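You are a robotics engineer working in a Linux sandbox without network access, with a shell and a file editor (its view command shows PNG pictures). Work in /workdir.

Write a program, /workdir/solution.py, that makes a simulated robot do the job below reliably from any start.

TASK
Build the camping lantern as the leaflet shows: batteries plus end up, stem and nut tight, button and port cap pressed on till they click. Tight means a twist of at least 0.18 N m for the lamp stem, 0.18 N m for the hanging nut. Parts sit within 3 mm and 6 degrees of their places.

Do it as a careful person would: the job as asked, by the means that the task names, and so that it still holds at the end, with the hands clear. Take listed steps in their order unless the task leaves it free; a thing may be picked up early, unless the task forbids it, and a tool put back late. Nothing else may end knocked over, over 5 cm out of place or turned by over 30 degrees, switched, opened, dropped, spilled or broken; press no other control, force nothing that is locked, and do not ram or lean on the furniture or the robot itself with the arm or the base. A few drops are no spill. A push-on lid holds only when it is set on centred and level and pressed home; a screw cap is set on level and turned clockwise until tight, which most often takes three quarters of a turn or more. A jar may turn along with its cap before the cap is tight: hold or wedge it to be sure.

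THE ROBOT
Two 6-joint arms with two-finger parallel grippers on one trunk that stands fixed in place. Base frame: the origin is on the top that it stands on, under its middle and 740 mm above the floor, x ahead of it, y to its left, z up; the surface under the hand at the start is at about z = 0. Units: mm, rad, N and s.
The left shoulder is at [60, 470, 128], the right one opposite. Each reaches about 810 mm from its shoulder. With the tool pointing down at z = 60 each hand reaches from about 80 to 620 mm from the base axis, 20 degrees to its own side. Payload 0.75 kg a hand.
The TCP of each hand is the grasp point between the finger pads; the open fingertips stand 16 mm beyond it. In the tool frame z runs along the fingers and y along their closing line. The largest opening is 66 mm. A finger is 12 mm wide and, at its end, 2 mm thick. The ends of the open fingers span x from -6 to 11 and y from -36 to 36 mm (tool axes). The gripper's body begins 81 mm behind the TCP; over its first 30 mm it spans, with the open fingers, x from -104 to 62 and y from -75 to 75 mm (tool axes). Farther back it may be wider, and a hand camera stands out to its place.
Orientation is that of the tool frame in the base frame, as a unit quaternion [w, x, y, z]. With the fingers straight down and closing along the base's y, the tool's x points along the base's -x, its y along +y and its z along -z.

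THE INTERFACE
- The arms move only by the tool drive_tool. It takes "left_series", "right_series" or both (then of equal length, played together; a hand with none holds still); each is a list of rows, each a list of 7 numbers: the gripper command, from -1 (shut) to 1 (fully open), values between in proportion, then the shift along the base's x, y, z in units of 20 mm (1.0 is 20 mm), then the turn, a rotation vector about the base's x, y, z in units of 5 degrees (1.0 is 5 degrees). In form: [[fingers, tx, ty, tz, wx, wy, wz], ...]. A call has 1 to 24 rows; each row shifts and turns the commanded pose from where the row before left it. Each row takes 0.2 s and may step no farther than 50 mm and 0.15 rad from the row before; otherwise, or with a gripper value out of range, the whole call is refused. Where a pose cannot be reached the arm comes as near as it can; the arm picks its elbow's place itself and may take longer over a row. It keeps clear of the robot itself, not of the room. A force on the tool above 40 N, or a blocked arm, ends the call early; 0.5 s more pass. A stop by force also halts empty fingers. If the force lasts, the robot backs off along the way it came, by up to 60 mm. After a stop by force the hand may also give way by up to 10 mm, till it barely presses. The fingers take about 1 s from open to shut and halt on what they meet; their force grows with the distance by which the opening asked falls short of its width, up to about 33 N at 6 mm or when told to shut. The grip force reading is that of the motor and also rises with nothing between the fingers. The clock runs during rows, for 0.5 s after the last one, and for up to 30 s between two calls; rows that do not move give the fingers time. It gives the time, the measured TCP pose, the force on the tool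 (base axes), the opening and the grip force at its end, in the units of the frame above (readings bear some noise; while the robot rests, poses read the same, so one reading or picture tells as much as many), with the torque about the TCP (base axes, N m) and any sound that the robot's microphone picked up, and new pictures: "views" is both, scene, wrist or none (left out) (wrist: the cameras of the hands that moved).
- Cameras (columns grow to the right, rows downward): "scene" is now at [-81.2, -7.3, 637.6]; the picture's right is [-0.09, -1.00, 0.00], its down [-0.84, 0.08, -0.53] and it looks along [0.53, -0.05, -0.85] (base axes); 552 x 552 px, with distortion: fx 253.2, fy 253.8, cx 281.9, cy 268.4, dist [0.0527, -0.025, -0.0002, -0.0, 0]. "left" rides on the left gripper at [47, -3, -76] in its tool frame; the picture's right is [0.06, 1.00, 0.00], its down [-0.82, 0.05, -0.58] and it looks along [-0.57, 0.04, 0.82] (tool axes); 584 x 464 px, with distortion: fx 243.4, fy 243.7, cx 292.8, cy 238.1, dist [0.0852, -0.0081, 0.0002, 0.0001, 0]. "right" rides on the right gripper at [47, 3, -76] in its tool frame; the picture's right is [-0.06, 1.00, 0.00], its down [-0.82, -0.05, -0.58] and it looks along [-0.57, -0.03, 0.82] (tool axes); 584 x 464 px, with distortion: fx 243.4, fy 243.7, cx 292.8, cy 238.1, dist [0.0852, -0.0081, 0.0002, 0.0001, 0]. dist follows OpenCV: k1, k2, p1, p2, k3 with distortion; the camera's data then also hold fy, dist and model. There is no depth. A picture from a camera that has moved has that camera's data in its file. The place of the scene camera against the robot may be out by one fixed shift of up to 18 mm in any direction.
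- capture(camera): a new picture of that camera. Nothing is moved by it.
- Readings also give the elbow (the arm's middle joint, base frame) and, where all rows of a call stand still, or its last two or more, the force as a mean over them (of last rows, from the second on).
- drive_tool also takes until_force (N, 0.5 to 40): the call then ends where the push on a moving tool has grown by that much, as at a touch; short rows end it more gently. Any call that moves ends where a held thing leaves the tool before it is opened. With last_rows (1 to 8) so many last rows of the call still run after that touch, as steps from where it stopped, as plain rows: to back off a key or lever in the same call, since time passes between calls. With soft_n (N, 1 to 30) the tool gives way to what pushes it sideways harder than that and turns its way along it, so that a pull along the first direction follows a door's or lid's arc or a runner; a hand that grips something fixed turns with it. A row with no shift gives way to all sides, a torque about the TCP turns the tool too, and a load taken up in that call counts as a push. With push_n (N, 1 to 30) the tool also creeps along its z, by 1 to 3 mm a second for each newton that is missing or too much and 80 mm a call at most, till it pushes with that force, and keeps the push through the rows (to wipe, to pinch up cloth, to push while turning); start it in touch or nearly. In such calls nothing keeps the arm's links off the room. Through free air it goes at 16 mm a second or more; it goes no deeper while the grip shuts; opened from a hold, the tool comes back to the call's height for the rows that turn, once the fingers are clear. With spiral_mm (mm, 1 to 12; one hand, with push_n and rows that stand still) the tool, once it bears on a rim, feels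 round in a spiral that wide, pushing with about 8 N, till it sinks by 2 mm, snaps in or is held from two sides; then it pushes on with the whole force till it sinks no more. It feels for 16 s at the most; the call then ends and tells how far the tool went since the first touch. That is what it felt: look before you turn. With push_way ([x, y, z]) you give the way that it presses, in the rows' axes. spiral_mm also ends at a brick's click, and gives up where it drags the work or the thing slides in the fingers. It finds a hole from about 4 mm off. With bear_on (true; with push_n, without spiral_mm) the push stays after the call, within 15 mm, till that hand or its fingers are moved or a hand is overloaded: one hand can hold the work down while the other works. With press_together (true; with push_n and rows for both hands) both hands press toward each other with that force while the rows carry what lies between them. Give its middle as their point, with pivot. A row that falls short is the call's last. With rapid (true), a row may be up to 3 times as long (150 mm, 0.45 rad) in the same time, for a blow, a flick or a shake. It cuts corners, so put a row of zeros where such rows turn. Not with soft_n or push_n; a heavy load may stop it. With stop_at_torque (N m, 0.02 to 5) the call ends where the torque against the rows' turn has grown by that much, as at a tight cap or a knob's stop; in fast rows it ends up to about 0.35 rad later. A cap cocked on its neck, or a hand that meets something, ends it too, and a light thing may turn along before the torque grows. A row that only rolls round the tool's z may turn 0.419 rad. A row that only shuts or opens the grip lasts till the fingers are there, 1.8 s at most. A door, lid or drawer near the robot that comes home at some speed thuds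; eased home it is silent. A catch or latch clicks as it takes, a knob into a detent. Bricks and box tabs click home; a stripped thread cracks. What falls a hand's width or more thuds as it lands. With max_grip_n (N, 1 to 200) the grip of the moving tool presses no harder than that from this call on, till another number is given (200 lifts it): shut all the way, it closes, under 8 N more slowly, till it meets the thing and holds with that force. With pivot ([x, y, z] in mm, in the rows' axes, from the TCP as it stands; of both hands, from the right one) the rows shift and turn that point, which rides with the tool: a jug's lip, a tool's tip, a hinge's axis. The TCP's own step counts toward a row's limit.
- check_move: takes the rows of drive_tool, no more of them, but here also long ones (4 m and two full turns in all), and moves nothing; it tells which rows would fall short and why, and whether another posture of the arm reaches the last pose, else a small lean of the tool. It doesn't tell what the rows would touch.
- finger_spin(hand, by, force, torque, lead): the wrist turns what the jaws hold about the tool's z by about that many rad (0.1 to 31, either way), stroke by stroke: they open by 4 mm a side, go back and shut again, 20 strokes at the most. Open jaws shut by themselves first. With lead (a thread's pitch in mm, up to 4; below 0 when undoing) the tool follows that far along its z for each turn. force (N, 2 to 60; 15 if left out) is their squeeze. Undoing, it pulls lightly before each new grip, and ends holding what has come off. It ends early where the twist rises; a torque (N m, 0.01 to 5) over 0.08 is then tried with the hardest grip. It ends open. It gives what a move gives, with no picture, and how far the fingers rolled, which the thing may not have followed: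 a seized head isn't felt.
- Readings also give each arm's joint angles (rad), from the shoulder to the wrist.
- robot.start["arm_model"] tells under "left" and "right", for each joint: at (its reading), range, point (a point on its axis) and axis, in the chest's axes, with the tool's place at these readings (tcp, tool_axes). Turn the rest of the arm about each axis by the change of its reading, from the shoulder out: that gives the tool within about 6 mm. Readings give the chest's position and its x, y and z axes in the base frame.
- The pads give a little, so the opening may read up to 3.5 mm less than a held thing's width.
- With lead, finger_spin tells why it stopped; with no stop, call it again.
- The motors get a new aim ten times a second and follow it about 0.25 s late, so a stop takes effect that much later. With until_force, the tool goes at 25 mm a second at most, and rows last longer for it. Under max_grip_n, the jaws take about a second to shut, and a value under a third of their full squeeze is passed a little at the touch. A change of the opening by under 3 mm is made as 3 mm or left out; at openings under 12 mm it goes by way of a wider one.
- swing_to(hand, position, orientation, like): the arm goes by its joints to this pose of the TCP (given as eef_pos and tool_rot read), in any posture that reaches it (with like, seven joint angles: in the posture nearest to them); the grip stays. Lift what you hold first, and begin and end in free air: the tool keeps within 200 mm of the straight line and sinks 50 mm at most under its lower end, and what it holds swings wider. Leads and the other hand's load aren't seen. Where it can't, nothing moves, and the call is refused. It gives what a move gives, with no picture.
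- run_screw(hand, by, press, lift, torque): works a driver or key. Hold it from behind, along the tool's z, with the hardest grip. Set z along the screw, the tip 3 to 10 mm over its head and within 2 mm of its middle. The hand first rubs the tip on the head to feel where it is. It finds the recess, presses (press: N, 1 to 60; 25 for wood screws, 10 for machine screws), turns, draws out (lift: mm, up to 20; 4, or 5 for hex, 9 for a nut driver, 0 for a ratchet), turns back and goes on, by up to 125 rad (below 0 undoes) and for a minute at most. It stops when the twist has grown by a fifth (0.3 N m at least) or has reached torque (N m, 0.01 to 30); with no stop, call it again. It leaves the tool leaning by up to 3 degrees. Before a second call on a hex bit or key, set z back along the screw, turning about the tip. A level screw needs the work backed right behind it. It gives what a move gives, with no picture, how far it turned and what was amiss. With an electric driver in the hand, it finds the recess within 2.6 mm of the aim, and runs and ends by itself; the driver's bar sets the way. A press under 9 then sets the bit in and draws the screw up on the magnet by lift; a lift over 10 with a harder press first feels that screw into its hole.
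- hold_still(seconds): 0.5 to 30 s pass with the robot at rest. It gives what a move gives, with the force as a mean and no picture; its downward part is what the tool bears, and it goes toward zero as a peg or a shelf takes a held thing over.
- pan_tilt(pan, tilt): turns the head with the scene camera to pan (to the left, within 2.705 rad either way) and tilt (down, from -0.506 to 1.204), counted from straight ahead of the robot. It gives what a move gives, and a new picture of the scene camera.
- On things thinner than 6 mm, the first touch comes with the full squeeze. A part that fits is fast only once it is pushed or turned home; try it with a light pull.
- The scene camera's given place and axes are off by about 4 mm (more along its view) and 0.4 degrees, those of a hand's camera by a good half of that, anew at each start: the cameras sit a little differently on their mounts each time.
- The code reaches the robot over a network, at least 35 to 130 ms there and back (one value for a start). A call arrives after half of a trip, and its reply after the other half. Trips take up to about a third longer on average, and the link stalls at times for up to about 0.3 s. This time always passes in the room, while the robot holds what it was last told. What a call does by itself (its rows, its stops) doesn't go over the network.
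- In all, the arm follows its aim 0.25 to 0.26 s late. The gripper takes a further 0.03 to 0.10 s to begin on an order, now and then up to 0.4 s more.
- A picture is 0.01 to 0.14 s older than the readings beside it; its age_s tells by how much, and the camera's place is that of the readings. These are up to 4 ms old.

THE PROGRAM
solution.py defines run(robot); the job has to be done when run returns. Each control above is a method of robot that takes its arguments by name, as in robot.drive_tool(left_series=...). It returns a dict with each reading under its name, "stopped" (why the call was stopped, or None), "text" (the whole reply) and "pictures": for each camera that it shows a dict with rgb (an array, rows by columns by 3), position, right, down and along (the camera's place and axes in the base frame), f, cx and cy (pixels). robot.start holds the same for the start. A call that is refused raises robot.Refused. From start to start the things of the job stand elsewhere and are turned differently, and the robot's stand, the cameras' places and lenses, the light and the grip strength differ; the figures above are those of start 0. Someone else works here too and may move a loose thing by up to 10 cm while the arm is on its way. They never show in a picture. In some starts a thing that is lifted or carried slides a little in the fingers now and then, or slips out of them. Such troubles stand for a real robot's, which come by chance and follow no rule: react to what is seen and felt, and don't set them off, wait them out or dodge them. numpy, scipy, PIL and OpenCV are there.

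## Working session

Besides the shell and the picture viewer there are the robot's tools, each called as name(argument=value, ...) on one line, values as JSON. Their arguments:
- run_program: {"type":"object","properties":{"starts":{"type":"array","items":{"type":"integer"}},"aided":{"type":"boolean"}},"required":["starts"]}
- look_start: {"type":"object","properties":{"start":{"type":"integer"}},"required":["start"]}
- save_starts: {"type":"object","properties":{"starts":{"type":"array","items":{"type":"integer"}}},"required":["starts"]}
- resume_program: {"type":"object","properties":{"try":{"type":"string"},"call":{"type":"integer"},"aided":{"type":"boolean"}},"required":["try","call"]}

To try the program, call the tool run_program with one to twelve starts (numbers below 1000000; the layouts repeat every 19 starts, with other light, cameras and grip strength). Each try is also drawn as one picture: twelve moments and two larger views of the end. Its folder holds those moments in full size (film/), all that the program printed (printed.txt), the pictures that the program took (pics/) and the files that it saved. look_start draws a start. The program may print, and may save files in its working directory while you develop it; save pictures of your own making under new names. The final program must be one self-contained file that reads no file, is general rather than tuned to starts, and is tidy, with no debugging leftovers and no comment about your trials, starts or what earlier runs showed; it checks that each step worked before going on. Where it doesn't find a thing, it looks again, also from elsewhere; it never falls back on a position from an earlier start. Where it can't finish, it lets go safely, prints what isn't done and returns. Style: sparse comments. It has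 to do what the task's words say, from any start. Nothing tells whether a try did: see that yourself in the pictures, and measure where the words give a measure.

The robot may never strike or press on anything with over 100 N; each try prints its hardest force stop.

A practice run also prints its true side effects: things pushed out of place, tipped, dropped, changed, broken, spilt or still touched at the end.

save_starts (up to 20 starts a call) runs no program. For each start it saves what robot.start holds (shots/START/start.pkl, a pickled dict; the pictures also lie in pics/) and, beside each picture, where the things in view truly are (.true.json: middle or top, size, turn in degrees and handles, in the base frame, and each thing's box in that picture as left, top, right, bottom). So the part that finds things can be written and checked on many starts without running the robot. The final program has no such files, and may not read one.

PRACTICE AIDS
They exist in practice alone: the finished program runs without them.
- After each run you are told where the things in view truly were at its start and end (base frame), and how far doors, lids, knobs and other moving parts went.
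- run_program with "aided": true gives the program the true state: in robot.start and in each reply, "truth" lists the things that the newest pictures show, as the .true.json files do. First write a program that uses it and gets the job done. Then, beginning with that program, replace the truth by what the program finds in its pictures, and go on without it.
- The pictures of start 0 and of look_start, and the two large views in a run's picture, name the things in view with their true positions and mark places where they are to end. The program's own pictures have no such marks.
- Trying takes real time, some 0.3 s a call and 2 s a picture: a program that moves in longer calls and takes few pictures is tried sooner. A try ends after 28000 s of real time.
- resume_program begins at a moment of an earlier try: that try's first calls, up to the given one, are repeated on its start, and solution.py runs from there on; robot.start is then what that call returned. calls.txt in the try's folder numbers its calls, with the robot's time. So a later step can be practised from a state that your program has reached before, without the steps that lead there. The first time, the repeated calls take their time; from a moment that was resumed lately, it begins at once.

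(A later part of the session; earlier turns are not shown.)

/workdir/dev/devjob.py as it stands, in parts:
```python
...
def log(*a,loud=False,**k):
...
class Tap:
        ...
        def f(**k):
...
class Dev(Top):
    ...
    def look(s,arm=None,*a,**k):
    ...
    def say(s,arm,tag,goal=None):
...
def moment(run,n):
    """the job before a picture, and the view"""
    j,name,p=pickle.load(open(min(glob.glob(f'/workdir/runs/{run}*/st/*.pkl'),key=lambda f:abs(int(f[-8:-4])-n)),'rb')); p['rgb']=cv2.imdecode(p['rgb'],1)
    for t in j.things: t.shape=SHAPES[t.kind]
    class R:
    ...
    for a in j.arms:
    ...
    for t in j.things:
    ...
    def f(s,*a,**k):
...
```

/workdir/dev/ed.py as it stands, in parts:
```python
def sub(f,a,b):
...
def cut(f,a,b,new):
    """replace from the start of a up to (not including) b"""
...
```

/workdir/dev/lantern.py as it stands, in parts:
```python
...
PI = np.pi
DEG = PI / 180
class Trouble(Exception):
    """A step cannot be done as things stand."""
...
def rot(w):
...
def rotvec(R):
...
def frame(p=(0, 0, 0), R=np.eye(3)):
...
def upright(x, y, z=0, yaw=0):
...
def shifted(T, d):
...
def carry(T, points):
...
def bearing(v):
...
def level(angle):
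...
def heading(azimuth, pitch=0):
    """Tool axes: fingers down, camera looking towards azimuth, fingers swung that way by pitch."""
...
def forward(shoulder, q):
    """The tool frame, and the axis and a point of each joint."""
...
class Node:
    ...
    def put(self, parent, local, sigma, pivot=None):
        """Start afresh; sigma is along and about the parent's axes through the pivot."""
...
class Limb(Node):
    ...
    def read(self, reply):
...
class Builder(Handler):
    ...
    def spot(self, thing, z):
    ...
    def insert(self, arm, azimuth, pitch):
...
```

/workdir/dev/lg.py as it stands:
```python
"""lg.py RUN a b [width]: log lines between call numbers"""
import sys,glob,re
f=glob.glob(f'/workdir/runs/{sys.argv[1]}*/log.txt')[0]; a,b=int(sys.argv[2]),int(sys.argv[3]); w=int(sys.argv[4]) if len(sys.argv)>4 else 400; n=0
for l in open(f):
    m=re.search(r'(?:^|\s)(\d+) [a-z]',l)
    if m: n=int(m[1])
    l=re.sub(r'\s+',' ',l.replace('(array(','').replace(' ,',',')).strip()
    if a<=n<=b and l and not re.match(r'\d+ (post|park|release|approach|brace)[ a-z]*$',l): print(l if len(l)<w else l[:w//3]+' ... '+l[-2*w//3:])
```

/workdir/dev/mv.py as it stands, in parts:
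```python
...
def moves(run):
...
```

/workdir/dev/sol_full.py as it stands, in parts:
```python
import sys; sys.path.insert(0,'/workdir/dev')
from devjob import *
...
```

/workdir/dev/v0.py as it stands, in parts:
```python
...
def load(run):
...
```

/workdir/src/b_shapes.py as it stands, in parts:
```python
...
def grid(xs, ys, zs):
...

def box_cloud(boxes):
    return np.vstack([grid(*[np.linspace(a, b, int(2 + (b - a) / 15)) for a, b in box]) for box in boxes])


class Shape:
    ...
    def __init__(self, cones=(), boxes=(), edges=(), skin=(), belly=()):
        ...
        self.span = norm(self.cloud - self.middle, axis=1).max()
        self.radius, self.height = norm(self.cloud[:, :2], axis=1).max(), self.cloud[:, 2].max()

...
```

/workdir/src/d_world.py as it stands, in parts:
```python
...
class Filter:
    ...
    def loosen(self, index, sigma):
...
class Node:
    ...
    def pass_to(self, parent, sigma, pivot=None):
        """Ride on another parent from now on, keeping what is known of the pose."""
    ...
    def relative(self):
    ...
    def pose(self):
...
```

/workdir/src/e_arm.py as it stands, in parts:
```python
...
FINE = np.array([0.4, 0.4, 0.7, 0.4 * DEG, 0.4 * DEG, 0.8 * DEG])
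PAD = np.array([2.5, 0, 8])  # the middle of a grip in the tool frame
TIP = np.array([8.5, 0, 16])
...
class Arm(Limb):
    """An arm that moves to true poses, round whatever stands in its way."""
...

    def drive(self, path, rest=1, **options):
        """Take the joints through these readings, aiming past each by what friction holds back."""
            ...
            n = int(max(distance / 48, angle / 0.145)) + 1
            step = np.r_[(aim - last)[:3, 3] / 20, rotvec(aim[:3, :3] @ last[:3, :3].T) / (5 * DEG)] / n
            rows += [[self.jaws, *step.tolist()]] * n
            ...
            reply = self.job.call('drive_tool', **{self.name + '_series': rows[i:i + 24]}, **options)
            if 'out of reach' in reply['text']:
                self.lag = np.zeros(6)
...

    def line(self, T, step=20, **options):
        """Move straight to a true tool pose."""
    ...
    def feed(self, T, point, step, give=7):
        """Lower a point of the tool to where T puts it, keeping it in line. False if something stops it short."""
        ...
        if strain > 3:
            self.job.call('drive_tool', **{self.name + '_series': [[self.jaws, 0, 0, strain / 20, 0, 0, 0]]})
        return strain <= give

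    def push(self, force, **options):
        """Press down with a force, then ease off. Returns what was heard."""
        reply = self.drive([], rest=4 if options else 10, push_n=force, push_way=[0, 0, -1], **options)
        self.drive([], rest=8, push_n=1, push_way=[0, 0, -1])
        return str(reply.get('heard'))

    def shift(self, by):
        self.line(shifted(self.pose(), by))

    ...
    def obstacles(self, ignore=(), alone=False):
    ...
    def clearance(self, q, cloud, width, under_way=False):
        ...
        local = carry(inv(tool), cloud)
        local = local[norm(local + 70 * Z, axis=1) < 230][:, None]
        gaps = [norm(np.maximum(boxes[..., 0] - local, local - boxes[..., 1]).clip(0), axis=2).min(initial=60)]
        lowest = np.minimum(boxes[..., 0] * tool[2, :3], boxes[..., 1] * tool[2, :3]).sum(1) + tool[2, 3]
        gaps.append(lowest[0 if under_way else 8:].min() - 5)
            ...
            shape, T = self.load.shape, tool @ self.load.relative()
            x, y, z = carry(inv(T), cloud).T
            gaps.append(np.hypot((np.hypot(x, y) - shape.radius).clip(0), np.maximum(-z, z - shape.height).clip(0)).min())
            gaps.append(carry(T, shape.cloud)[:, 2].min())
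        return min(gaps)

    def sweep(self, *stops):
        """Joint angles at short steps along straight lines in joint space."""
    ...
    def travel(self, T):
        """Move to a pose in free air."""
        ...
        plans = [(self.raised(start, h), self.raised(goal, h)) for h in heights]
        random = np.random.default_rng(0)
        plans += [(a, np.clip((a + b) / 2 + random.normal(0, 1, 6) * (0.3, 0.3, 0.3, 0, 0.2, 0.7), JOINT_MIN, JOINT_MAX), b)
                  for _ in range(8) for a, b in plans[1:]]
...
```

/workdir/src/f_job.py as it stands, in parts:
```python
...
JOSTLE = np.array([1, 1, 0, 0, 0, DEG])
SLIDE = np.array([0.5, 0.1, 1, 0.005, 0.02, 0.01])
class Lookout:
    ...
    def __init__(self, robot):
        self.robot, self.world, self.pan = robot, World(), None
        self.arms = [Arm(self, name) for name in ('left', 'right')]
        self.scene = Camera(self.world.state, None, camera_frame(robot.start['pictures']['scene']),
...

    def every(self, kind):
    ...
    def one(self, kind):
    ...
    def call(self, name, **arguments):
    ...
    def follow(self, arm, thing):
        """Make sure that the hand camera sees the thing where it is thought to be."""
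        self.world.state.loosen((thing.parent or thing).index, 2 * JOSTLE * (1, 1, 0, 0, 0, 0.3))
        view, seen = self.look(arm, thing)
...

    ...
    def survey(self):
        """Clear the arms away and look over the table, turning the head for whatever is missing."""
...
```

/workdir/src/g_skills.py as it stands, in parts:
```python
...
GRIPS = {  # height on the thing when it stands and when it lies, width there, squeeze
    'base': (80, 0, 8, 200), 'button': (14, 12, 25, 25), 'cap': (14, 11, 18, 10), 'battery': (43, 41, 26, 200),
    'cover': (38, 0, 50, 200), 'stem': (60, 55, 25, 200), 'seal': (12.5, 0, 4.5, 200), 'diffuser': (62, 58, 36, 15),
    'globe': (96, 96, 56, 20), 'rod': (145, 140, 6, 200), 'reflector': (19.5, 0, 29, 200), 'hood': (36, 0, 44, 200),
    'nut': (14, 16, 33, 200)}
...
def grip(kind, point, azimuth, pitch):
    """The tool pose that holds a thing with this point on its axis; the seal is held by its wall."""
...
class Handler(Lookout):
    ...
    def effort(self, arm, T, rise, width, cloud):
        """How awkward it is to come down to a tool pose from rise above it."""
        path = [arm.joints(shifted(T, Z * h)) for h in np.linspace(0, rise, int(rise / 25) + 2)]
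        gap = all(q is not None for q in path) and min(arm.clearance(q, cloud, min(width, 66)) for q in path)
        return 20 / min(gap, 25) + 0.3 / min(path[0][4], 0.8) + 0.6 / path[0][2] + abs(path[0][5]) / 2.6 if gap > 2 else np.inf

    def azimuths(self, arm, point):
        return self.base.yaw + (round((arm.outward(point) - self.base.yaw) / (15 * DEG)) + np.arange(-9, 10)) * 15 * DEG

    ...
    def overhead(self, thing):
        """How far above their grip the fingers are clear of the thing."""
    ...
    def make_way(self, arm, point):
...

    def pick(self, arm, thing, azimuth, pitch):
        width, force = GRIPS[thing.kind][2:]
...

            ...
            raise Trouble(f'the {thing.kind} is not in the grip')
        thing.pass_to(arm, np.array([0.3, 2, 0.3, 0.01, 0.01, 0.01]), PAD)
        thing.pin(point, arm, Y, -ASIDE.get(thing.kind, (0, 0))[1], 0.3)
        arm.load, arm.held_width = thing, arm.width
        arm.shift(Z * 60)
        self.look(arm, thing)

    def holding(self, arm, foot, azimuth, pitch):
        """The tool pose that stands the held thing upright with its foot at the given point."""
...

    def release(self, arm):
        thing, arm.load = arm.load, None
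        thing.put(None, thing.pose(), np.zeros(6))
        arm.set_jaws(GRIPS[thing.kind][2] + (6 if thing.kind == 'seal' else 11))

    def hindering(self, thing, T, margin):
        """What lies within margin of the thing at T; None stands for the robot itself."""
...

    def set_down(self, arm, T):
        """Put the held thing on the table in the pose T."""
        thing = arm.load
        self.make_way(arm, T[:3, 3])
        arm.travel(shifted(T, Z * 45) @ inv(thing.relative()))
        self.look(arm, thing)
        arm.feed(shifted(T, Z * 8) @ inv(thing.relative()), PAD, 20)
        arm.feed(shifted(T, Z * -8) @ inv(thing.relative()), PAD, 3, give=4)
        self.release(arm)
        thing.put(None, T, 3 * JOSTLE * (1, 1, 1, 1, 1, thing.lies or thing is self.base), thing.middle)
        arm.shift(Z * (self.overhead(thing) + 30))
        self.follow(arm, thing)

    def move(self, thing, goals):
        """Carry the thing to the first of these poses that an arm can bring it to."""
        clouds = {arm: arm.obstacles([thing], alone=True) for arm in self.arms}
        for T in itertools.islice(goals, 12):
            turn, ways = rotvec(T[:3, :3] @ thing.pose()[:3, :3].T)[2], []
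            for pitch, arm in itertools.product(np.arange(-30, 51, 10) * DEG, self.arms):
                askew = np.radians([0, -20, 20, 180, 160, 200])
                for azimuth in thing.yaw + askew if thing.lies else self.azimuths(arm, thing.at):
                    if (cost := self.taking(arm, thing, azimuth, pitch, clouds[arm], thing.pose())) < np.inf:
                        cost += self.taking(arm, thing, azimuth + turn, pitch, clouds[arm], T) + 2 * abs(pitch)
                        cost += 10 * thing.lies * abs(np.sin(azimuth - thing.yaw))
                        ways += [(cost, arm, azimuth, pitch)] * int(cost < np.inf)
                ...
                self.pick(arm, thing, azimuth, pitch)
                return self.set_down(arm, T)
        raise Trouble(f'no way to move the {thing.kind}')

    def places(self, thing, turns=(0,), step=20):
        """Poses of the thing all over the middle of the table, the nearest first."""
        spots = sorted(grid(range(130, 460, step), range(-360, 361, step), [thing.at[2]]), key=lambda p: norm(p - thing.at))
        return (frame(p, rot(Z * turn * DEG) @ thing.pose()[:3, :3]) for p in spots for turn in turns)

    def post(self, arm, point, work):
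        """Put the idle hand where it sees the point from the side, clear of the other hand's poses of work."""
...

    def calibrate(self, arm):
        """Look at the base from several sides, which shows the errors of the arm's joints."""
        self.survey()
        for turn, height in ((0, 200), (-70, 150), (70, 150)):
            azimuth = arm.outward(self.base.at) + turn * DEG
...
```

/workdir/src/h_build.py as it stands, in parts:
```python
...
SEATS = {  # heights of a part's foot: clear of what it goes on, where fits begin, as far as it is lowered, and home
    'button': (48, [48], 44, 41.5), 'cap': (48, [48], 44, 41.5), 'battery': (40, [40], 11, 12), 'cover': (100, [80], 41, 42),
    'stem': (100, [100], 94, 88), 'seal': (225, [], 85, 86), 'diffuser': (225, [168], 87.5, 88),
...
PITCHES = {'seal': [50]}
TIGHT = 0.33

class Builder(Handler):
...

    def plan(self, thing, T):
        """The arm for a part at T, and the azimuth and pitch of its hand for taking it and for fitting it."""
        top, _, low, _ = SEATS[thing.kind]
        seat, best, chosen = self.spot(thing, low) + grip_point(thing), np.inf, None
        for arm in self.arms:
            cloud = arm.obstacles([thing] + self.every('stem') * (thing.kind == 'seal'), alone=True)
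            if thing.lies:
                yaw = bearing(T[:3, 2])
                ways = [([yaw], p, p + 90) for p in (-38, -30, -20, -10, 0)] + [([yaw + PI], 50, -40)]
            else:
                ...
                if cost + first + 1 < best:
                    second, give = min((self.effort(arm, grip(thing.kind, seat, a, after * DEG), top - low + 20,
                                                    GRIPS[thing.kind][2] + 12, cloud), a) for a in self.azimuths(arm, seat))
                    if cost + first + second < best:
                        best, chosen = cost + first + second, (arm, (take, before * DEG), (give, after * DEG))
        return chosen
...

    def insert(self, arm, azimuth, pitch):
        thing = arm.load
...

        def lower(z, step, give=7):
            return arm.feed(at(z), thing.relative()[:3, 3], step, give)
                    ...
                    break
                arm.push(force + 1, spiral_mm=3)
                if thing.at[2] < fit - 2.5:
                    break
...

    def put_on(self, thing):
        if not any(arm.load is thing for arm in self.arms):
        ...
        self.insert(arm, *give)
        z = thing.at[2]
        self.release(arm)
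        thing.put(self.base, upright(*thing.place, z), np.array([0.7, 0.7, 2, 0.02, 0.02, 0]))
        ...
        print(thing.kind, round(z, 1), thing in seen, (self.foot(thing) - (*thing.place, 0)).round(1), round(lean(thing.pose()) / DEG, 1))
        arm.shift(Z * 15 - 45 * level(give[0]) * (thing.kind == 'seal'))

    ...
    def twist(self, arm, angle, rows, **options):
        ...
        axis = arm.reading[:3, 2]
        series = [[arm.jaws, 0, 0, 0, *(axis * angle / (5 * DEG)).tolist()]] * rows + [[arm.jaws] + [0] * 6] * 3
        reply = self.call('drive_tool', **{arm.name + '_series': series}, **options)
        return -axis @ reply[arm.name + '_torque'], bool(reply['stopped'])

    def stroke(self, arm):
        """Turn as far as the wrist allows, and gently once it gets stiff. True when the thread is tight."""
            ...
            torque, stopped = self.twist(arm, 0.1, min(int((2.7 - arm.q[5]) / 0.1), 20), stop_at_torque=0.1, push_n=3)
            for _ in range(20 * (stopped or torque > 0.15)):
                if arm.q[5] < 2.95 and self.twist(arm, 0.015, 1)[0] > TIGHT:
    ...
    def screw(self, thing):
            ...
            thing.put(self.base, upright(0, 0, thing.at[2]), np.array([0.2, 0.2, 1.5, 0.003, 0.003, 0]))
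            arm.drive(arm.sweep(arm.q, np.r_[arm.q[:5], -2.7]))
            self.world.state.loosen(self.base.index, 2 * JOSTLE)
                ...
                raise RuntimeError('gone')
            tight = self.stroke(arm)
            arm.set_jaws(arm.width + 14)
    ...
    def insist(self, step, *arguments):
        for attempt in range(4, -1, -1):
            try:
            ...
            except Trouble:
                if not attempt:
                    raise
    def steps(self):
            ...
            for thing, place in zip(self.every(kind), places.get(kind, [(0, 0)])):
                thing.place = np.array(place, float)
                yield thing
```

View /workdir/v/z.png

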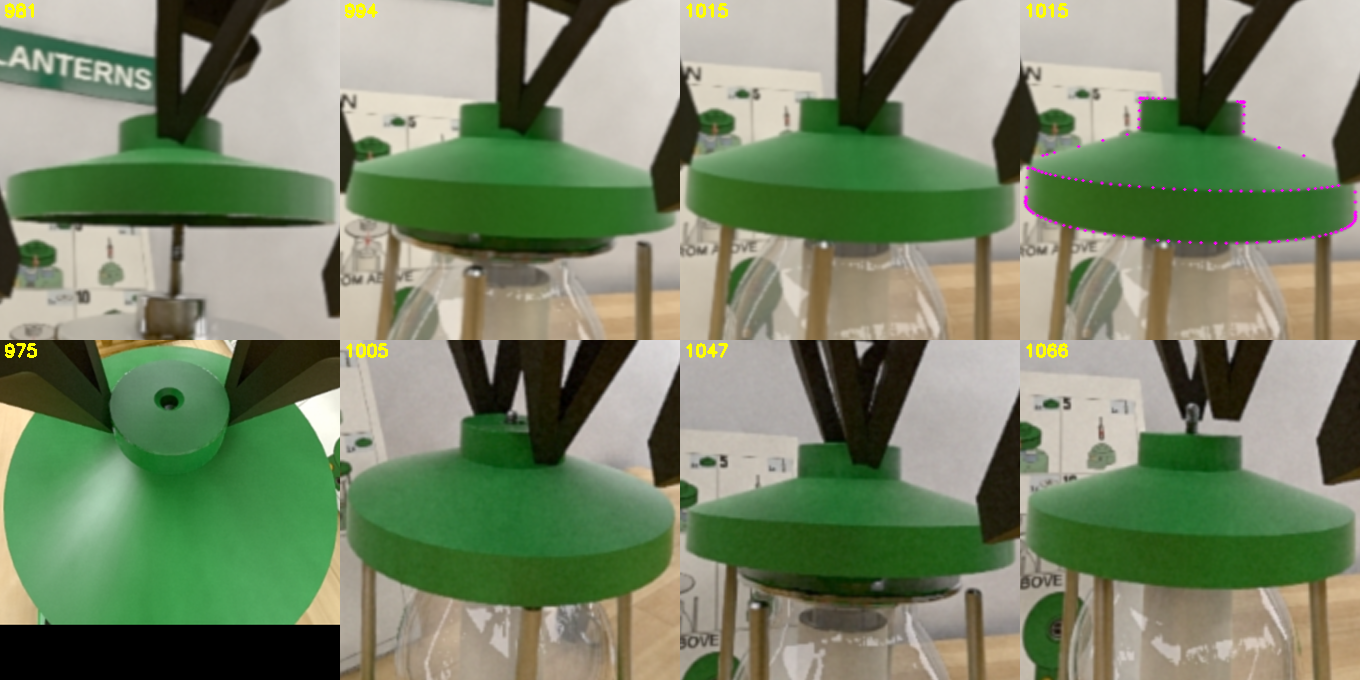

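```bash
cd /workdir/dev; cat > /tmp/r.py <<'E'
import sys; sys.path.insert(0,'/workdir/dev')
from devjob import *
from mv import moves
import re
for run in sys.argv[1:]:
    L=open(glob.glob(f'/workdir/runs/{run}*/log.txt')[0]).read(); M={m[0]:m for m in moves(run)}
    for n in map(int,re.findall(r'(\d+) install rod \[',L)):
        ns=sorted(int(f[-8:-4]) for f in glob.glob(f'/workdir/runs/{run}*/st/*.pkl')); k=[x for x in ns if x<=n][-3:]
        j,a=moment(run,k[0]); j.look(a,j.base); arm=[x for x in j.arms if x.load][0]; t=arm.load; i=j.things.index(t); out=[]
        A=heading(bearing(arm.pose()[:3,1])-PI/2)
        for m in range(k[1]-5,k[1]):
            if m in M:
                arm.read(M[m][3]); out.append('%s%s w%.0f'%(((carry(t.pose(),Z*145)-j.spot(t,0))@A*(1,1,-1)).round(1),((t.at-j.spot(t,0))@A)[:2].round(1) if m==k[1]-3 else '',arm.width))
        j,a=moment(run,k[2]); j.look(a,j.base); t=j.things[i]
        print(n,*out[-3:],'->',((carry(t.pose(),Z*145)-j.spot(t,0))@A)[:2].round(1))
E
python /tmp/r.py 036_start4 036_start12 034
```

```text
737 [ -5.   -2.2 162.2][-8.6 -1.7] w5 [ -1.5  -7.7 153.4] w17 [ -1.9  -8.3 170.7] w17 -> [-2.8  1.4]
783 [ -0.2   0.7 165. ][ 0.3 -0.4] w5 [ -0.2   0.1 164.5] w18 [ -0.1  -0.4 199.4] w18 -> [6.5 4.1]
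826 [ -2.7  -0.7 164.6][-2.6 -0.3] w5 [ -2.3  -0.8 164.1] w18 [ -1.4  -0.1 193.3] w18 -> [ 7.7 -0.5]
884 [ -0.7  -1.3 167.4][ 0.2 -0.6] w5 [ -0.7  -1.3 167.4] w17 [ -0.1   0.5 202.9] w17 -> [-6.7 -4.3]
772 [ -3.5  -0.6 165.6][-1.8  0. ] w4 [ -1.9  -3.2 165.6] w16 [ -0.4  -2.5 198.4] w16 -> [-4.5 -2.7]
812 [ -0.5  -0.2 167.4][-0.9 -0.6] w4 [ -0.3  -0.7 166.4] w17 [  1.   -0.4 195.3] w17 -> [7.1 0.7]
857 [ -0.6  -0.2 167.4][-0.3 -0. ] w4 [ -0.5   0.1 166.6] w17 [ -1.2   0.4 191.4] w17 -> [ 5.3 -4.9]
900 [ -0.3   0.8 166.5][ 0.2 -0. ] w4 [  0.6   0.5 165.3] w17 [  0.8   0.3 198. ] w17 -> [ 0.9 -0.4]
450 [ -0.3  -0.8 164.4][0.6 0.4] w4 [  0.4   0.  164.4] w17 [ -0.1  -0.4 198.7] w17 -> [-4.9 -3.1]
493 [  0.4   0.7 165.3][ 0.7 -0. ] w4 [  0.4   0.7 165.3] w17 [ -0.2   0.3 194.4] w17 -> [-4.6  0.8]
539 [  0.6  -0.7 167.1][ 0.7 -0.9] w4 [  0.2  -1.4 166.9] w16 [  0.5  -2.  195.5] w16 -> [ 1.1 -0.4]
585 [ -1.7   0.3 167. ][ 0.  -0.2] w4 [ -1.7   0.4 167. ] w16 [ -0.5   0.1 199.7] w16 -> [ 5.  -2.6]
```

```bash
cd /workdir/dev; python lg.py 036_start8 75 125 200 | grep -v look | cut -c1-150 | head -30; python mv.py 036_start8 82 104 | cut -c1-120; python lg.py 036_start4 715 737 600; python mv.py 036_start4 722 734 | cut -c1-200
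```

```text
75 drive_tool heard: snap
pressed snap 60.07663422615754
button [ 1.6 0.1 43.3]
77 install button [ 1.6 0.1 43.3] tilt 0.5
77 install cap
77 survey
82 survey
82 pick r cap 74 -20
86 pick r cap 74 -20 TROUBLE the right arm fell short
86 install cap TROUBLE the right arm fell short
86 install cap
86 survey
89 survey
89 pick r cap 74 -20
91 pick r cap 74 -20 TROUBLE the right arm fell short
91 install cap TROUBLE the right arm fell short
91 install cap
91 survey
94 survey
94 pick r cap 74 -20
107 pick r cap 74 -20 w16.2
(0.2 0.5 54.6 F3)(-0.6 -0.4 49.1 F3)(-0.2 -0.1 48.3 F3)(-0.6 -0.9 43.3 F2)
cap 43.3 True [ 1.9 0.1 43.4] 0.2
83 drive_ r t165 24 j1.00 [-185.8  171.3 -183.4]  [126.1, -326.1, 123.8] w 65.6 g 0.1 F [3.7, 5.3, 2.5]  
84 drive_ r t167 7 j1.00 [-47.  -23.1 -34.1]  [77.3, -350.3, 91.0] w 65.6 g 0.1 F [1.9, 5.5, 2.2]  
86 drive_ r t168 6 j1.00 [  2.3   0.8 -45.8]  [77.5, -350.1, 85.6] w 65.6 g 0.2 F [0.7, 0.3, 4.2]  
87 drive_ r t173 24 j1.00 [222.1 -84.9 173.1]  [298.2, -434.0, 253.8] w 65.6 g 0.0 F [-5.2, -0.7, -6.0]  
88 drive_ r t175 7 j1.00 [  9.2 -66.   40.3]  [309.0, -498.8, 293.9] w 65.6 g 0.1 F [-1.2, 0.1, -5.3]  
90 drive_ r t181 24 j1.00 [-181.6  171.8 -178.9]  [127.3, -331.0, 116.7] w 65.6 g 0.0 F [4.5, 4.6, 2.0]  
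91 drive_ r t182 7 j1.00 [-45.9 -18.6 -32.5]  [82.2, -349.7, 87.8] w 65.6 g 0.0 F [1.5, 5.9, 1.2]  
92 drive_ r t188 24 j1.00 [217.4 -85.9 172.1]  [298.4, -433.3, 255.2] w 65.6 g 0.0 F [-6.4, -1.3, -5.6]  
93 drive_ r t190 7 j1.00 [  9.4 -63.5  40. ]  [308.3, -498.2, 295.0] w 65.6 g 0.1 F [-0.2, 0.2, -2.1]  
95 drive_ r t195 24 j1.00 [-181.5  170.2 -179.7]  [126.0, -329.3, 117.7] w 65.6 g 0.0 F [4.4, 6.4, 1.0]  
96 drive_ r t197 7 j1.00 [-47.1 -21.7 -33.2]  [81.3, -349.9, 87.2] w 65.6 g 0.0 F [2.0, 5.5, 1.5]  
98 drive_ r t199 6 j1.00 [ -2.    0.7 -42.4]  [78.2, -347.8, 46.9] w 65.6 g 0.0 F [-0.2, 0.2, 5.5]  
100 drive_ r t201 4 j0.03 [ 1.6 -0.8 -8.2]  [79.5, -348.9, 39.0] w 33.7 g 0.0 F [-0.7, 1.9, 4.4]  
101 drive_ r t202 6 j0.03 [  0.5   0.2 -12.7]  [81.8, -349.3, 26.4] w 33.7 g 0.0 F [0.6, 1.2, 5.3]  
103 drive_ r t204 4 j0.03 [-1.6  0.9 -2.8]  [81.0, -348.4, 23.7] w 33.7 g 0.0 F [1.3, 0.4, 4.5]  
104 drive_ r t205 4 j0.03 [ 0.2  0.1 -0.9]  [79.8, -348.1, 21.7] w 33.7 g 0.0 F [0.9, 0.4, 3.8]  
719 look l leaf:0.95,0 [ 43.6, 39.2, 100.6]), 2.1, True, 4.6)
720 look r base:0.69,2 leaf:0.74,12 [ 42.7, 38.8, 100.1]), 1.9, True, 4.6)
(1.0 1.4 77.9 F-4)(-0.3 0.4 64.2 F2)(-2.6 -0.6 42.6 F-8) 724 look l leaf:0.95,1 [36.9, 37.1, 42.6]), 3.3, True, 4.6)
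725 look r base:0.65,0 cove:0.60,0 [37.8, 38.8, 42.6]), 2.7, True, 4.6)
(0.7 1.5 38.8 F7)(0.3 0.9 43.2 F8)(-0.1 -0.3 41.3 F-1)(0.7 0.2 39.2 F8) 731 drive_tool the left tool went since the first touch: [1.4, -0.9, -2.5]
735 look l leaf:0.72,0 !stem !nut
736 look r base:0.68,1 cove:0.53,0
rod 17.2 True [ 0.1 0.8 17.1] 0.9
737 install rod [ 0.1 0.8 17.1] tilt 0.9
737 install rod
737 survey
722 drive_ l t1335 4 j-1.00 [  0.6  -2.1 -11.7]  [285.9, -75.8, 221.7] w 4.6 g 32.9 F [0.7, -2.3, 2.4]  
723 drive_ l t1336 4 j-1.00 [  0.6  -1.9 -14.9]  [286.5, -77.6, 199.8] w 4.6 g 33.0 F [-5.4, 12.1, -7.5]  
726 drive_ l t1338 4 j-1.00 [ 1.9  0.4 -1.7]  [287.9, -78.6, 196.0] w 4.6 g 33.1 F [6.8, -21.8, 6.6]  
727 drive_ l t1340 4 j-1.00 [-1.2  2.3 11.2]  [287.3, -75.9, 200.5] w 4.6 g 32.5 F [11.6, -29.3, 8.2]  
728 drive_ l t1341 4 j-1.00 [-2.9 -0.6 -2.4]  [286.2, -75.9, 198.6] w 4.6 g 32.6 F [4.8, -10.7, -1.4]  
729 drive_ l t1342 4 j-1.00 [-0.1  0.3 -2.2]  [286.1, -76.2, 196.6] w 4.6 g 33.0 F [10.3, -29.3, 8.1]  
730 drive_ l t1343 1 j-1.00 [0.  0.  7.4]  [285.7, -74.8, 210.6] w 4.6 g 33.2 F [4.1, -10.1, 2.7]  
731 drive_ l t1363 4 j-1.00 [0. 0. 0.] {'push_n': 8, 'push_way': [0, 0, -1], 'spiral_mm': 3} [286.8, -76.1, 174.9] w 4.7 g 33.0 F [-0.4, 4.6, 11.9]  
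732 drive_ l t1365 8 j-1.00 [0. 0. 0.] {'push_n': 1, 'push_way': [0, 0, -1]} [285.6, -75.5, 174.9] w 4.6 g 32.8 F [-5.5, 16.2, 2.5]  
733 drive_ l t1366 4 j-0.48 [0. 0. 0.] {'max_grip_n': 200} [279.3, -76.9, 166.1] w 16.6 g 0.0 F [-2.0, 6.3, 2.7]  
734 drive_ l t1368 5 j-0.48 [ 0.5 -1.4 20.7]  [279.3, -77.9, 183.6] w 16.6 g 0.1 F [-7.8, 20.6, -6.9]  
```

```bash
cd /workdir/dev; cat > /tmp/r.py <<'E'
import sys; sys.path.insert(0,'/workdir/dev')
from devjob import *
from mv import moves
j,a=moment('036_start8',85); M={m[0]:m for m in moves('036_start8')}
for n in (84,86,91,96,98,104):
    a.read(M[n][3]); tool,_,J=forward(a.shoulder,a.q); b=HAND_BOXES
    def gap(p):
        l=carry(inv(tool),p)[:,None]; return norm(np.maximum(b[...,0]-l,l-b[...,1]).clip(0),axis=2).min(0)
    print(n,gap(np.linspace(J[1],J[2],20)).round(),gap(np.linspace(J[1],J[1]-128*Z,20)).round(),a.q.round(2))
# accuracy of small steps against the elbow angle
rows=[]
for run in ('036_start4','036_start12','036_start8'):
    last={}
    for n,name,k,r in moves(run):
        for h in ('left','right'):
            if h+'_series' in k and len(k)==1 and len(k[h+'_series'])==4 and h in last:
                d=np.array(r[h+'_eef_pos'])-last[h]; c=np.array(k[h+'_series'])[:,1:4].sum(0)*20
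                if c[2]<-1 and norm(c[:2])<2 and d[2]<-1: rows.append((r[h+'_joint angles'][3],norm(d[:2]-c[:2]),abs(d[2]-c[2]),norm(r[h+'_ft_force'])))
            last[h]=np.array(r[h+'_eef_pos'])
rows=np.array(rows)
for lo,hi in ((.3,.6),(.6,.75),(.75,.9),(.9,1.1),(1.1,1.3),(1.3,1.6),(1.6,3)):
    s=rows[(rows[:,0]>lo)&(rows[:,0]<=hi)]; print(lo,len(s),np.sqrt((s[:,1:]**2).mean(0)))
E
python /tmp/r.py
```

```text
84 [139. 144. 200.  98. 152.] [140. 145. 200. 103. 171.] [ 1.37 -0.42  2.51  0.03  1.42  0.06]
86 [138. 143. 199.  97. 151.] [139. 144. 199. 100. 168.] [ 1.37 -0.4   2.52  0.04  1.4   0.05]
91 [140. 145. 201.  98. 152.] [141. 145. 201. 102. 170.] [ 1.34 -0.41  2.51  0.03  1.4   0.04]
96 [140. 144. 201.  98. 152.] [140. 145. 201. 102. 169.] [ 1.35 -0.41  2.51  0.03  1.4   0.04]
98 [136. 141. 201.  93. 141.] [136. 141. 200.  93. 151.] [ 1.37 -0.28  2.58  0.04  1.22  0.04]
104 [138. 142. 203.  94. 136.] [136. 141. 200.  92. 141.] [ 1.36 -0.19  2.62  0.04  1.1   0.03]
0.3 15 [ 1.2   5.35 23.67]
0.6 40 [ 0.88  1.66 21.86]
0.75 79 [ 0.81  1.58 21.51]
0.9 87 [ 0.92  1.8  19.7 ]
1.1 112 [ 0.91  1.9  13.18]
1.3 137 [0.92 1.94 8.63]
1.6 109 [1.09 0.81 5.53]
```

```bash
cd /workdir/dev; python - <<'E'
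from ed import *
# shapes
sub('b_shapes.py',"""def box_cloud(boxes):""","""def box_gap(points, boxes):
    points = points[:, None]
    return norm(np.maximum(boxes[..., 0] - points, points - boxes[..., 1]).clip(0), axis=2).min(initial=60)


def box_cloud(boxes):""")
sub('b_shapes.py',"norm(self.cloud[:, :2], axis=1).max(), self.cloud","self.cones[:, [2, 4]].max(initial=0), self.cloud")
# arm
cut('e_arm.py',"        local = local[norm(local + 70","        lowest =","        gaps = [box_gap(local[norm(local + 70 * Z, axis=1) < 230], boxes)]\n")
sub('e_arm.py',"""            x, y, z = carry(inv(T), cloud).T
""","""            local = carry(inv(T), cloud)
            x, y, z = local.T
""")
sub('e_arm.py',"gaps.append(carry(T, shape.cloud)[:, 2].min())","gaps += [carry(T, shape.cloud)[:, 2].min(), box_gap(local, shape.boxes)]")
sub('e_arm.py',"""    def drive(self, path""","""    def send(self, steps, **options):
        return self.job.call('drive_tool', **{self.name + '_series': [[self.jaws, *map(float, s / ROW)] for s in steps]}, **options)

    def drive(self, path""")
sub('e_arm.py',"PAD = np.array","ROW = np.repeat([20, 5 * DEG], 3)\nREST = np.zeros(6)\nPAD = np.array")
cut('e_arm.py',"            step = np.r_[(aim - last)","            if 'out of reach'","""            rows += [np.r_[(aim - last)[:3, 3], rotvec(aim[:3, :3] @ last[:3, :3].T)] / n] * n
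        rows += [REST] * rest
        for i in range(0, len(rows), 24):
            reply = self.send(rows[i:i + 24], **options)
""")
sub('e_arm.py',"""            self.job.call('drive_tool', **{self.name + '_series': [[self.jaws, 0, 0, strain / 20, 0, 0, 0]]})
""","""            self.relax()
""")
cut('e_arm.py',"        self.drive([], rest=8, push_n=1","    def shift","""        if not reply['stopped']:
            self.relax()
        return str(reply.get('heard'))

    def relax(self):
        \"\"\"Stop pressing: a move that is ended by force makes the measured pose the commanded one.\"\"\"
        self.send([np.r_[1.5 * Z, 0, 0, 0]] * 12, until_force=0.5)
        self.lag = np.zeros(6)

""")
# looking
sub('f_job.py',"""        self.world.state.loosen((thing.parent or thing).index, 2 * JOSTLE""","""        self.world.state.loosen((thing.parent or thing).index, 2 * JOSTLE""")
# skills
cut('g_skills.py',"        return 20 / min(gap, 25)","    def azimuths","""        if gap <= 2:
            return np.inf
        elbow, wrist = np.min(path, 0)[[2, 4]]
        return 20 / min(gap, 25) + 0.3 / min(wrist, 0.8) + 0.5 / (elbow - 0.35) + abs(path[0][5]) / 2.6 \\
            + self.failures * self.chance.uniform(0, 0.7)

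""")
sub('g_skills.py','''"""How awkward it is to come down to a tool pose from rise above it."""''','''"""How awkward it is to come down to a tool pose from rise above it. After failures, chance has a say."""''')
sub('f_job.py',"        self.arms = [Arm(","        self.failures, self.chance = 0, np.random.default_rng(0)\n        self.arms = [Arm(")
sub('e_arm.py',"        random = np.random.default_rng(0)\n","")
sub('e_arm.py',"random.normal(0, 1, 6)","self.job.chance.normal(0, 1, 6)")
sub('g_skills.py',"""        arm.shift(Z * 60)
""","""        arm.shift(Z * (90 if thing is self.base else 60))
        self.world.state.loosen(thing.index, 8 * SLIDE * (thing is self.base))
""")
cut('g_skills.py',"    def holding","    def release",'''    def holding(self, arm, foot, azimuth):
        """The tool pose that stands the held thing upright with its foot at the given point."""
        T = inv(arm.load.relative())
        return upright(*foot, azimuth + PI / 2 - bearing(T[:3, 1])) @ T

''')
cut('g_skills.py',"    def set_down","    def move",'''    def set_down(self, arm, T):
        """Put the held thing on the table in the pose T."""
        thing = arm.load
        self.make_way(arm, T[:3, 3])
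        arm.travel(shifted(T, Z * 60) @ inv(thing.relative()))
        self.look(arm, thing)
        arm.feed(shifted(T, Z * 12) @ inv(thing.relative()), thing.relative()[:3, 3], 20)
        arm.feed(shifted(T, Z * -8) @ inv(thing.relative()), thing.relative()[:3, 3], 3, give=4)
        self.release(arm, 24)
        thing.put(None, T, 4 * JOSTLE * (1, 1, 1, 1, 1, thing.lies or thing is self.base), thing.middle)
        arm.shift(Z * (self.overhead(thing) + 30))

    def lay_aside(self, arm):
        """Set the held thing down on the nearest free place."""
        thing, cloud = arm.load, arm.obstacles(alone=True)
        for T in self.places(thing, range(0, 360, 30)):
            if not self.hindering(thing, T, 20) and self.effort(arm, T @ inv(thing.relative()), 60, 66, cloud) < 8:
                return self.set_down(arm, T)
        raise Trouble(f'no room for the {thing.kind}')

''')
sub('g_skills.py',"def release(self, arm):","def release(self, arm, by=11):")
sub('g_skills.py',"(6 if thing.kind == 'seal' else 11)","(6 if thing.kind == 'seal' else by)")
sub('g_skills.py',"T) + 2 * abs(pitch)\n","T)\n                        cost += 2 * abs(pitch - 0.6 * (thing is self.base))  # the heavy base needs a bent elbow\n")
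sub('g_skills.py',"                return self.set_down(arm, T)\n        raise Trouble(f'no way","                self.set_down(arm, T)\n                return self.survey()\n        raise Trouble(f'no way")
cut('g_skills.py',"        spots = sorted(grid(range(130","    def post","""        rest = thing.rest if isinstance(thing.parent, Arm) else thing.pose()
        spots = sorted(grid(range(130, 460, step), range(-360, 361, step), [rest[2, 3]]), key=lambda p: norm(p - thing.at))
        return (frame(p, rot(Z * turn * DEG) @ rest[:3, :3]) for p in spots for turn in turns)

""")
sub('g_skills.py',"        thing.pass_to(arm,","        thing.rest = upright(0, 0) if thing.parent else thing.pose()\n        thing.pass_to(arm,")
# building
cut('h_build.py',"    def insert(","        def lower(",'''    def insert(self, arm):
        thing = arm.load
        top, fits, low, _ = SEATS[thing.kind]
        force = 27 if thing.kind == 'globe' else 7  # the globe drives the seal home
        seat, cloud = self.spot(thing, low), self.surroundings(arm, thing)
        cost, azimuth = min((self.effort(arm, self.holding(arm, seat, a), top - low + 20, arm.width + 10, cloud), a)
                            for a in self.azimuths(arm, seat))
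        if cost == np.inf:
            self.lay_aside(arm)
            raise Trouble(f'the {thing.kind} was badly held')

        def at(z, turn=0):
            return self.holding(arm, self.spot(thing, z), azimuth + turn)

''')
sub('h_build.py',"""            cloud = arm.obstacles([thing] + self.every('stem') * (thing.kind == 'seal'), alone=True)
""","""            cloud = self.surroundings(arm, thing)
""")
sub('h_build.py',"    def plan(self","""    def surroundings(self, arm, thing):
        return arm.obstacles([thing] + self.every('stem') * (thing.kind == 'seal'), alone=True)

    def plan(self""")
sub('h_build.py',"""                arm.push(force + 1, spiral_mm=3)
                if thing.at[2] < fit - 2.5:""","""                for turn in (0.15, -0.15, 0) * (thing.kind == 'hood'):  # this sweeps leaning rods under its rim
                    if thing.at[2] > fit - 2.5:
                        arm.line(at(thing.at[2], turn), push_n=4, push_way=[0, 0, -1])
                if thing.at[2] > fit - 2.5:
                    arm.push(force + 1, spiral_mm=3)
                if thing.at[2] < fit - 2.5:""")
cut('h_build.py',"    def put_on(","        z = thing.at[2]\n        self.release",'''    def fetch(self, thing):
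        way = self.plan(thing, thing.pose())
        if not way:
            free = (T for T in self.places(thing, (0, -45, 45, -90, 90, -135, 135, 180) if thing.lies else (0,), 60)
                    if not self.hindering(thing, T, 45))
            self.move(thing, (T for T in free if self.plan(thing, T)))
            raise Trouble(f'the {thing.kind} was hard to get at')
        self.pick(way[0], thing, *way[1:])

    def put_on(self, thing):
        if thing.parent not in self.arms:
            self.fetch(thing)
        arm = thing.parent
        self.insert(arm)
''')
sub('h_build.py',"(arm, (take, before * DEG), (give, after * DEG))","(arm, take, before * DEG)")
sub('h_build.py',"""second, give = min((self.effort(arm, grip(thing.kind, seat, a, after * DEG), top - low + 20,
                                                    GRIPS[thing.kind][2] + 12, cloud), a) for""","""second = min(self.effort(arm, grip(thing.kind, seat, a, after * DEG), top - low + 20,
                                             GRIPS[thing.kind][2] + 12, cloud) for""")
sub('h_build.py',"The arm for a part at T, and the azimuth and pitch of its hand for taking it and for fitting it.","The arm, azimuth and pitch with which a part at T is best taken so that it can be fitted.")
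sub('h_build.py',"- 45 * level(give[0]) * (thing.kind == 'seal')","+ 45 * np.cross(Z, arm.pose()[:3, 1]) * (thing.kind == 'seal')")
cut('h_build.py',"        series = [[arm.jaws, 0, 0, 0, *(axis","        return -axis","        reply = arm.send([np.r_[0, 0, 0, axis * angle]] * rows + [REST] * 3, **options)\n")
cut('h_build.py',"    def stroke(","            for _ in range(20 *",'''    def stroke(self, arm, pace):
        """Turn as far as the wrist allows, and gently once it gets stiff. True when the thread is tight."""
        while arm.q[5] < 2.7 - pace:
            torque, stopped = self.twist(arm, pace, min(int((2.75 - arm.q[5]) / pace), 21), stop_at_torque=0.1, push_n=3)
''')
sub('h_build.py',"arm.drive(arm.sweep(arm.q, np.r_[arm.q[:5], -2.7]))","self.twist(arm, (-2.7 - arm.q[5]) / 15, 15)")
sub('h_build.py',"tight = self.stroke(arm)","thing.strokes += 1\n            tight = self.stroke(arm, 0.26 if thing.strokes <= FREE_STROKES[thing.kind] else 0.1)")
sub('h_build.py',"TIGHT = 0.33","FREE_STROKES = {'stem': 2, 'nut': 5}\nTIGHT = 0.33")
sub('h_build.py',"thing.place = np.array(place, float)","thing.place, thing.strokes = np.array(place, float), 0")
sub('h_build.py',"""        self.survey()
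        if not thing.known:""","""        for arm in self.arms:
            if arm.load and arm.load is not thing:
                self.lay_aside(arm)
        self.survey()
        if not thing.known:""")
sub('h_build.py',"for attempt in range(4, -1, -1):","for self.failures in range(6):")
sub('h_build.py',"if not attempt:","if self.failures == 5:")
s=open('g.py').read().replace('p[1][1]','p[2]').replace("    def pick(","    def survey(s): pass\n    def pick("); open('g.py','w').write(s)
E
cd ..; python build.py; cd dev;  (python g.py 0 2 7 8 > /tmp/g1 &  python g.py 13 17 18 > /tmp/g2; wait); cat /tmp/g1 /tmp/g2; grep -h -A12 '^stem [0-9]\|^nut [0-9]' ../runs/036_start{4,12}/log.txt | grep -c xx; for s in 4 12; do grep -o '\[[-0-9.]* [-0-9.S]* z[0-9.]*\]\|^stem \[.*\|^nut \[.*' ../runs/036_start$s/log.txt | tr -d '\n'; echo; done
```

```text
1606 lines
0
[-39.5 0.08 z159.7][74.6 0.05 z159.0][149.1 0.09 z158.5][-39.8 0.03 z161.8][74.7 0.03 z160.9][149.0 0.07 z159.8][-40.2 0.03 z158.7][73.8 0.04 z157.7][153.9 0.03 z157.0][-39.8 0.05 z159.2][74.7 0.05 z158.2][149.3 0.09 z157.8][-39.9 0.05 z156.7][73.9 0.11 z155.8][80.9 -0.38S z155.8][80.8 -0.20 z155.8][80.7 -0.06 z155.8][80.8 0.10 z155.8][80.8 0.15 z155.8][80.8 0.35 z155.8]stem [-0.2  0.1 90. ][-39.8 0.02 z237.7][74.6 -0.02 z236.5][149.0 -0.00 z235.9][-40.1 0.06 z239.3][74.5 -0.01 z237.7][149.1 0.07 z237.3][-39.9 0.07 z238.3][74.6 0.01 z237.3][149.0 0.08 z236.8][-40.1 0.03 z239.6][74.6 0.08 z238.5][149.3 0.03 z237.8][-40.8 -0.05 z239.9][73.5 -0.02 z238.1][153.7 0.04 z237.7][-39.6 0.02 z238.3][75.0 -0.04 z237.2][149.5 0.06 z236.7][-39.5 0.03 z238.5][74.7 0.02 z236.6][149.2 0.05 z236.3][-126.0 -0.08S z240.2][-126.0 -0.00 z240.2][-125.8 0.05 z240.2][-124.9 0.14 z240.2][-124.3 0.13 z240.2][-123.3 0.09 z240.2][-122.5 0.16 z240.2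][-121.8 0.16 z240.2][-120.7 0.17 z240.2][-120.0 0.08 z240.2][-119.3 0.18 z240.2][-118.3 0.16 z240.2][-117.7 0.12 z240.2][-116.4 0.15 z240.2][-115.9 0.16 z240.2][-114.7 0.17 z240.2][-114.1 0.15 z240.2][-113.1 0.18 z240.3][-112.3 0.17 z240.3][-111.5 0.20 z240.3][-110.7 0.17 z240.3][-43.9 -0.30S z239.8][-44.1 -0.09 z239.8][-44.1 0.08 z239.8][-44.0 0.21 z239.8][-43.6 0.32 z239.8][-42.9 0.31 z239.8][-42.0 0.32 z239.8][-41.2 0.34 z239.8]nut [  0.   0. 212.]
[-40.0 0.03 z165.3][74.5 0.06 z164.8][149.2 0.04 z164.4][-39.8 0.04 z161.0][74.6 0.04 z160.3][149.0 0.06 z159.4][-40.2 0.07 z159.0][74.6 0.02 z158.5][149.1 0.06 z158.0][-40.1 0.07 z158.3][74.8 0.07 z157.7][149.1 0.02 z157.2][-40.1 0.11 z158.4][74.3 0.10 z158.0][81.3 -0.35S z157.8][81.0 -0.26 z157.8][81.1 -0.06 z157.8][81.1 0.10 z157.8][81.2 0.24 z157.8][81.2 0.30 z157.8][81.8 0.44 z157.8]stem [-0.   0.1 88.3]Traceback (most recent call last):
  File "/workdir/dev/g.py", line 9, in <module>
    try: j.draw_near()
         ~~~~~~~~~~~^^
  File "/workdir/dev/lantern.py", line 1403, in draw_near
    self.move(self.base, [T for in_way, T in goals if not in_way])
    ~~~~~~~~~^^^^^^^^^^^^^^^^^^^^^^^^^^^^^^^^^^^^^^^^^^^^^^^^^^^^^
  File "/workdir/dev/lantern.py", line 1296, in move
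    if (cost := self.taking(arm, thing, azimuth, pitch, clouds[arm], thing.pose())) < np.inf:
                ~~~~~~~~~~~^^^^^^^^^^^^^^^^^^^^^^^^^^^^^^^^^^^^^^^^^^^^^^^^^^^^^^^
  File "/workdir/dev/lantern.py", line 1209, in taking
    return self.effort(arm, grip(thing.kind, point, azimuth, pitch), self.overhead(thing) + 50,
           ~~~~~~~~~~~^^^^^^^^^^^^^^^^^^^^^^^^^^^^^^^^^^^^^^^^^^^^^^^^^^^^^^^^^^^^^^^^^^^^^^^^^
                       GRIPS[thing.kind][2] + 16, cloud)
                       ^^^^^^^^^^^^^^^^^^^^^^^^^^^^^^^^^
  File "/workdir/dev/lantern.py", line 1201, in effort
    + self.failures * self.chance.uniform(0, 0.7)
      ^^^^^^^^^^^^^
AttributeError: 'Fake' object has no attribute 'failures'
Traceback (most recent call last):
  File "/workdir/dev/g.py", line 9, in <module>
    try: j.draw_near()
         ~~~~~~~~~~~^^
  File "/workdir/dev/lantern.py", line 1405, in draw_near
    self.move(thing, (P for P in self.places(thing) if apart(P, T)[0] > 160 and not self.hindering(thing, P, 35)))
    ~~~~~~~~~^^^^^^^^^^^^^^^^^^^^^^^^^^^^^^^^^^^^^^^^^^^^^^^^^^^^^^^^^^^^^^^^^^^^^^^^^^^^^^^^^^^^^^^^^^^^^^^^^^^^^
  File "/workdir/dev/lantern.py", line 1296, in move
    if (cost := self.taking(arm, thing, azimuth, pitch, clouds[arm], thing.pose())) < np.inf:
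                ~~~~~~~~~~~^^^^^^^^^^^^^^^^^^^^^^^^^^^^^^^^^^^^^^^^^^^^^^^^^^^^^^^
  File "/workdir/dev/lantern.py", line 1209, in taking
    return self.effort(arm, grip(thing.kind, point, azimuth, pitch), self.overhead(thing) + 50,
           ~~~~~~~~~~~^^^^^^^^^^^^^^^^^^^^^^^^^^^^^^^^^^^^^^^^^^^^^^^^^^^^^^^^^^^^^^^^^^^^^^^^^
  File "/workdir/dev/lantern.py", line 1201, in effort
    + self.failures * self.chance.uniform(0, 0.7)
      ^^^^^^^^^^^^^
AttributeError: 'Fake' object has no attribute 'failures'
```

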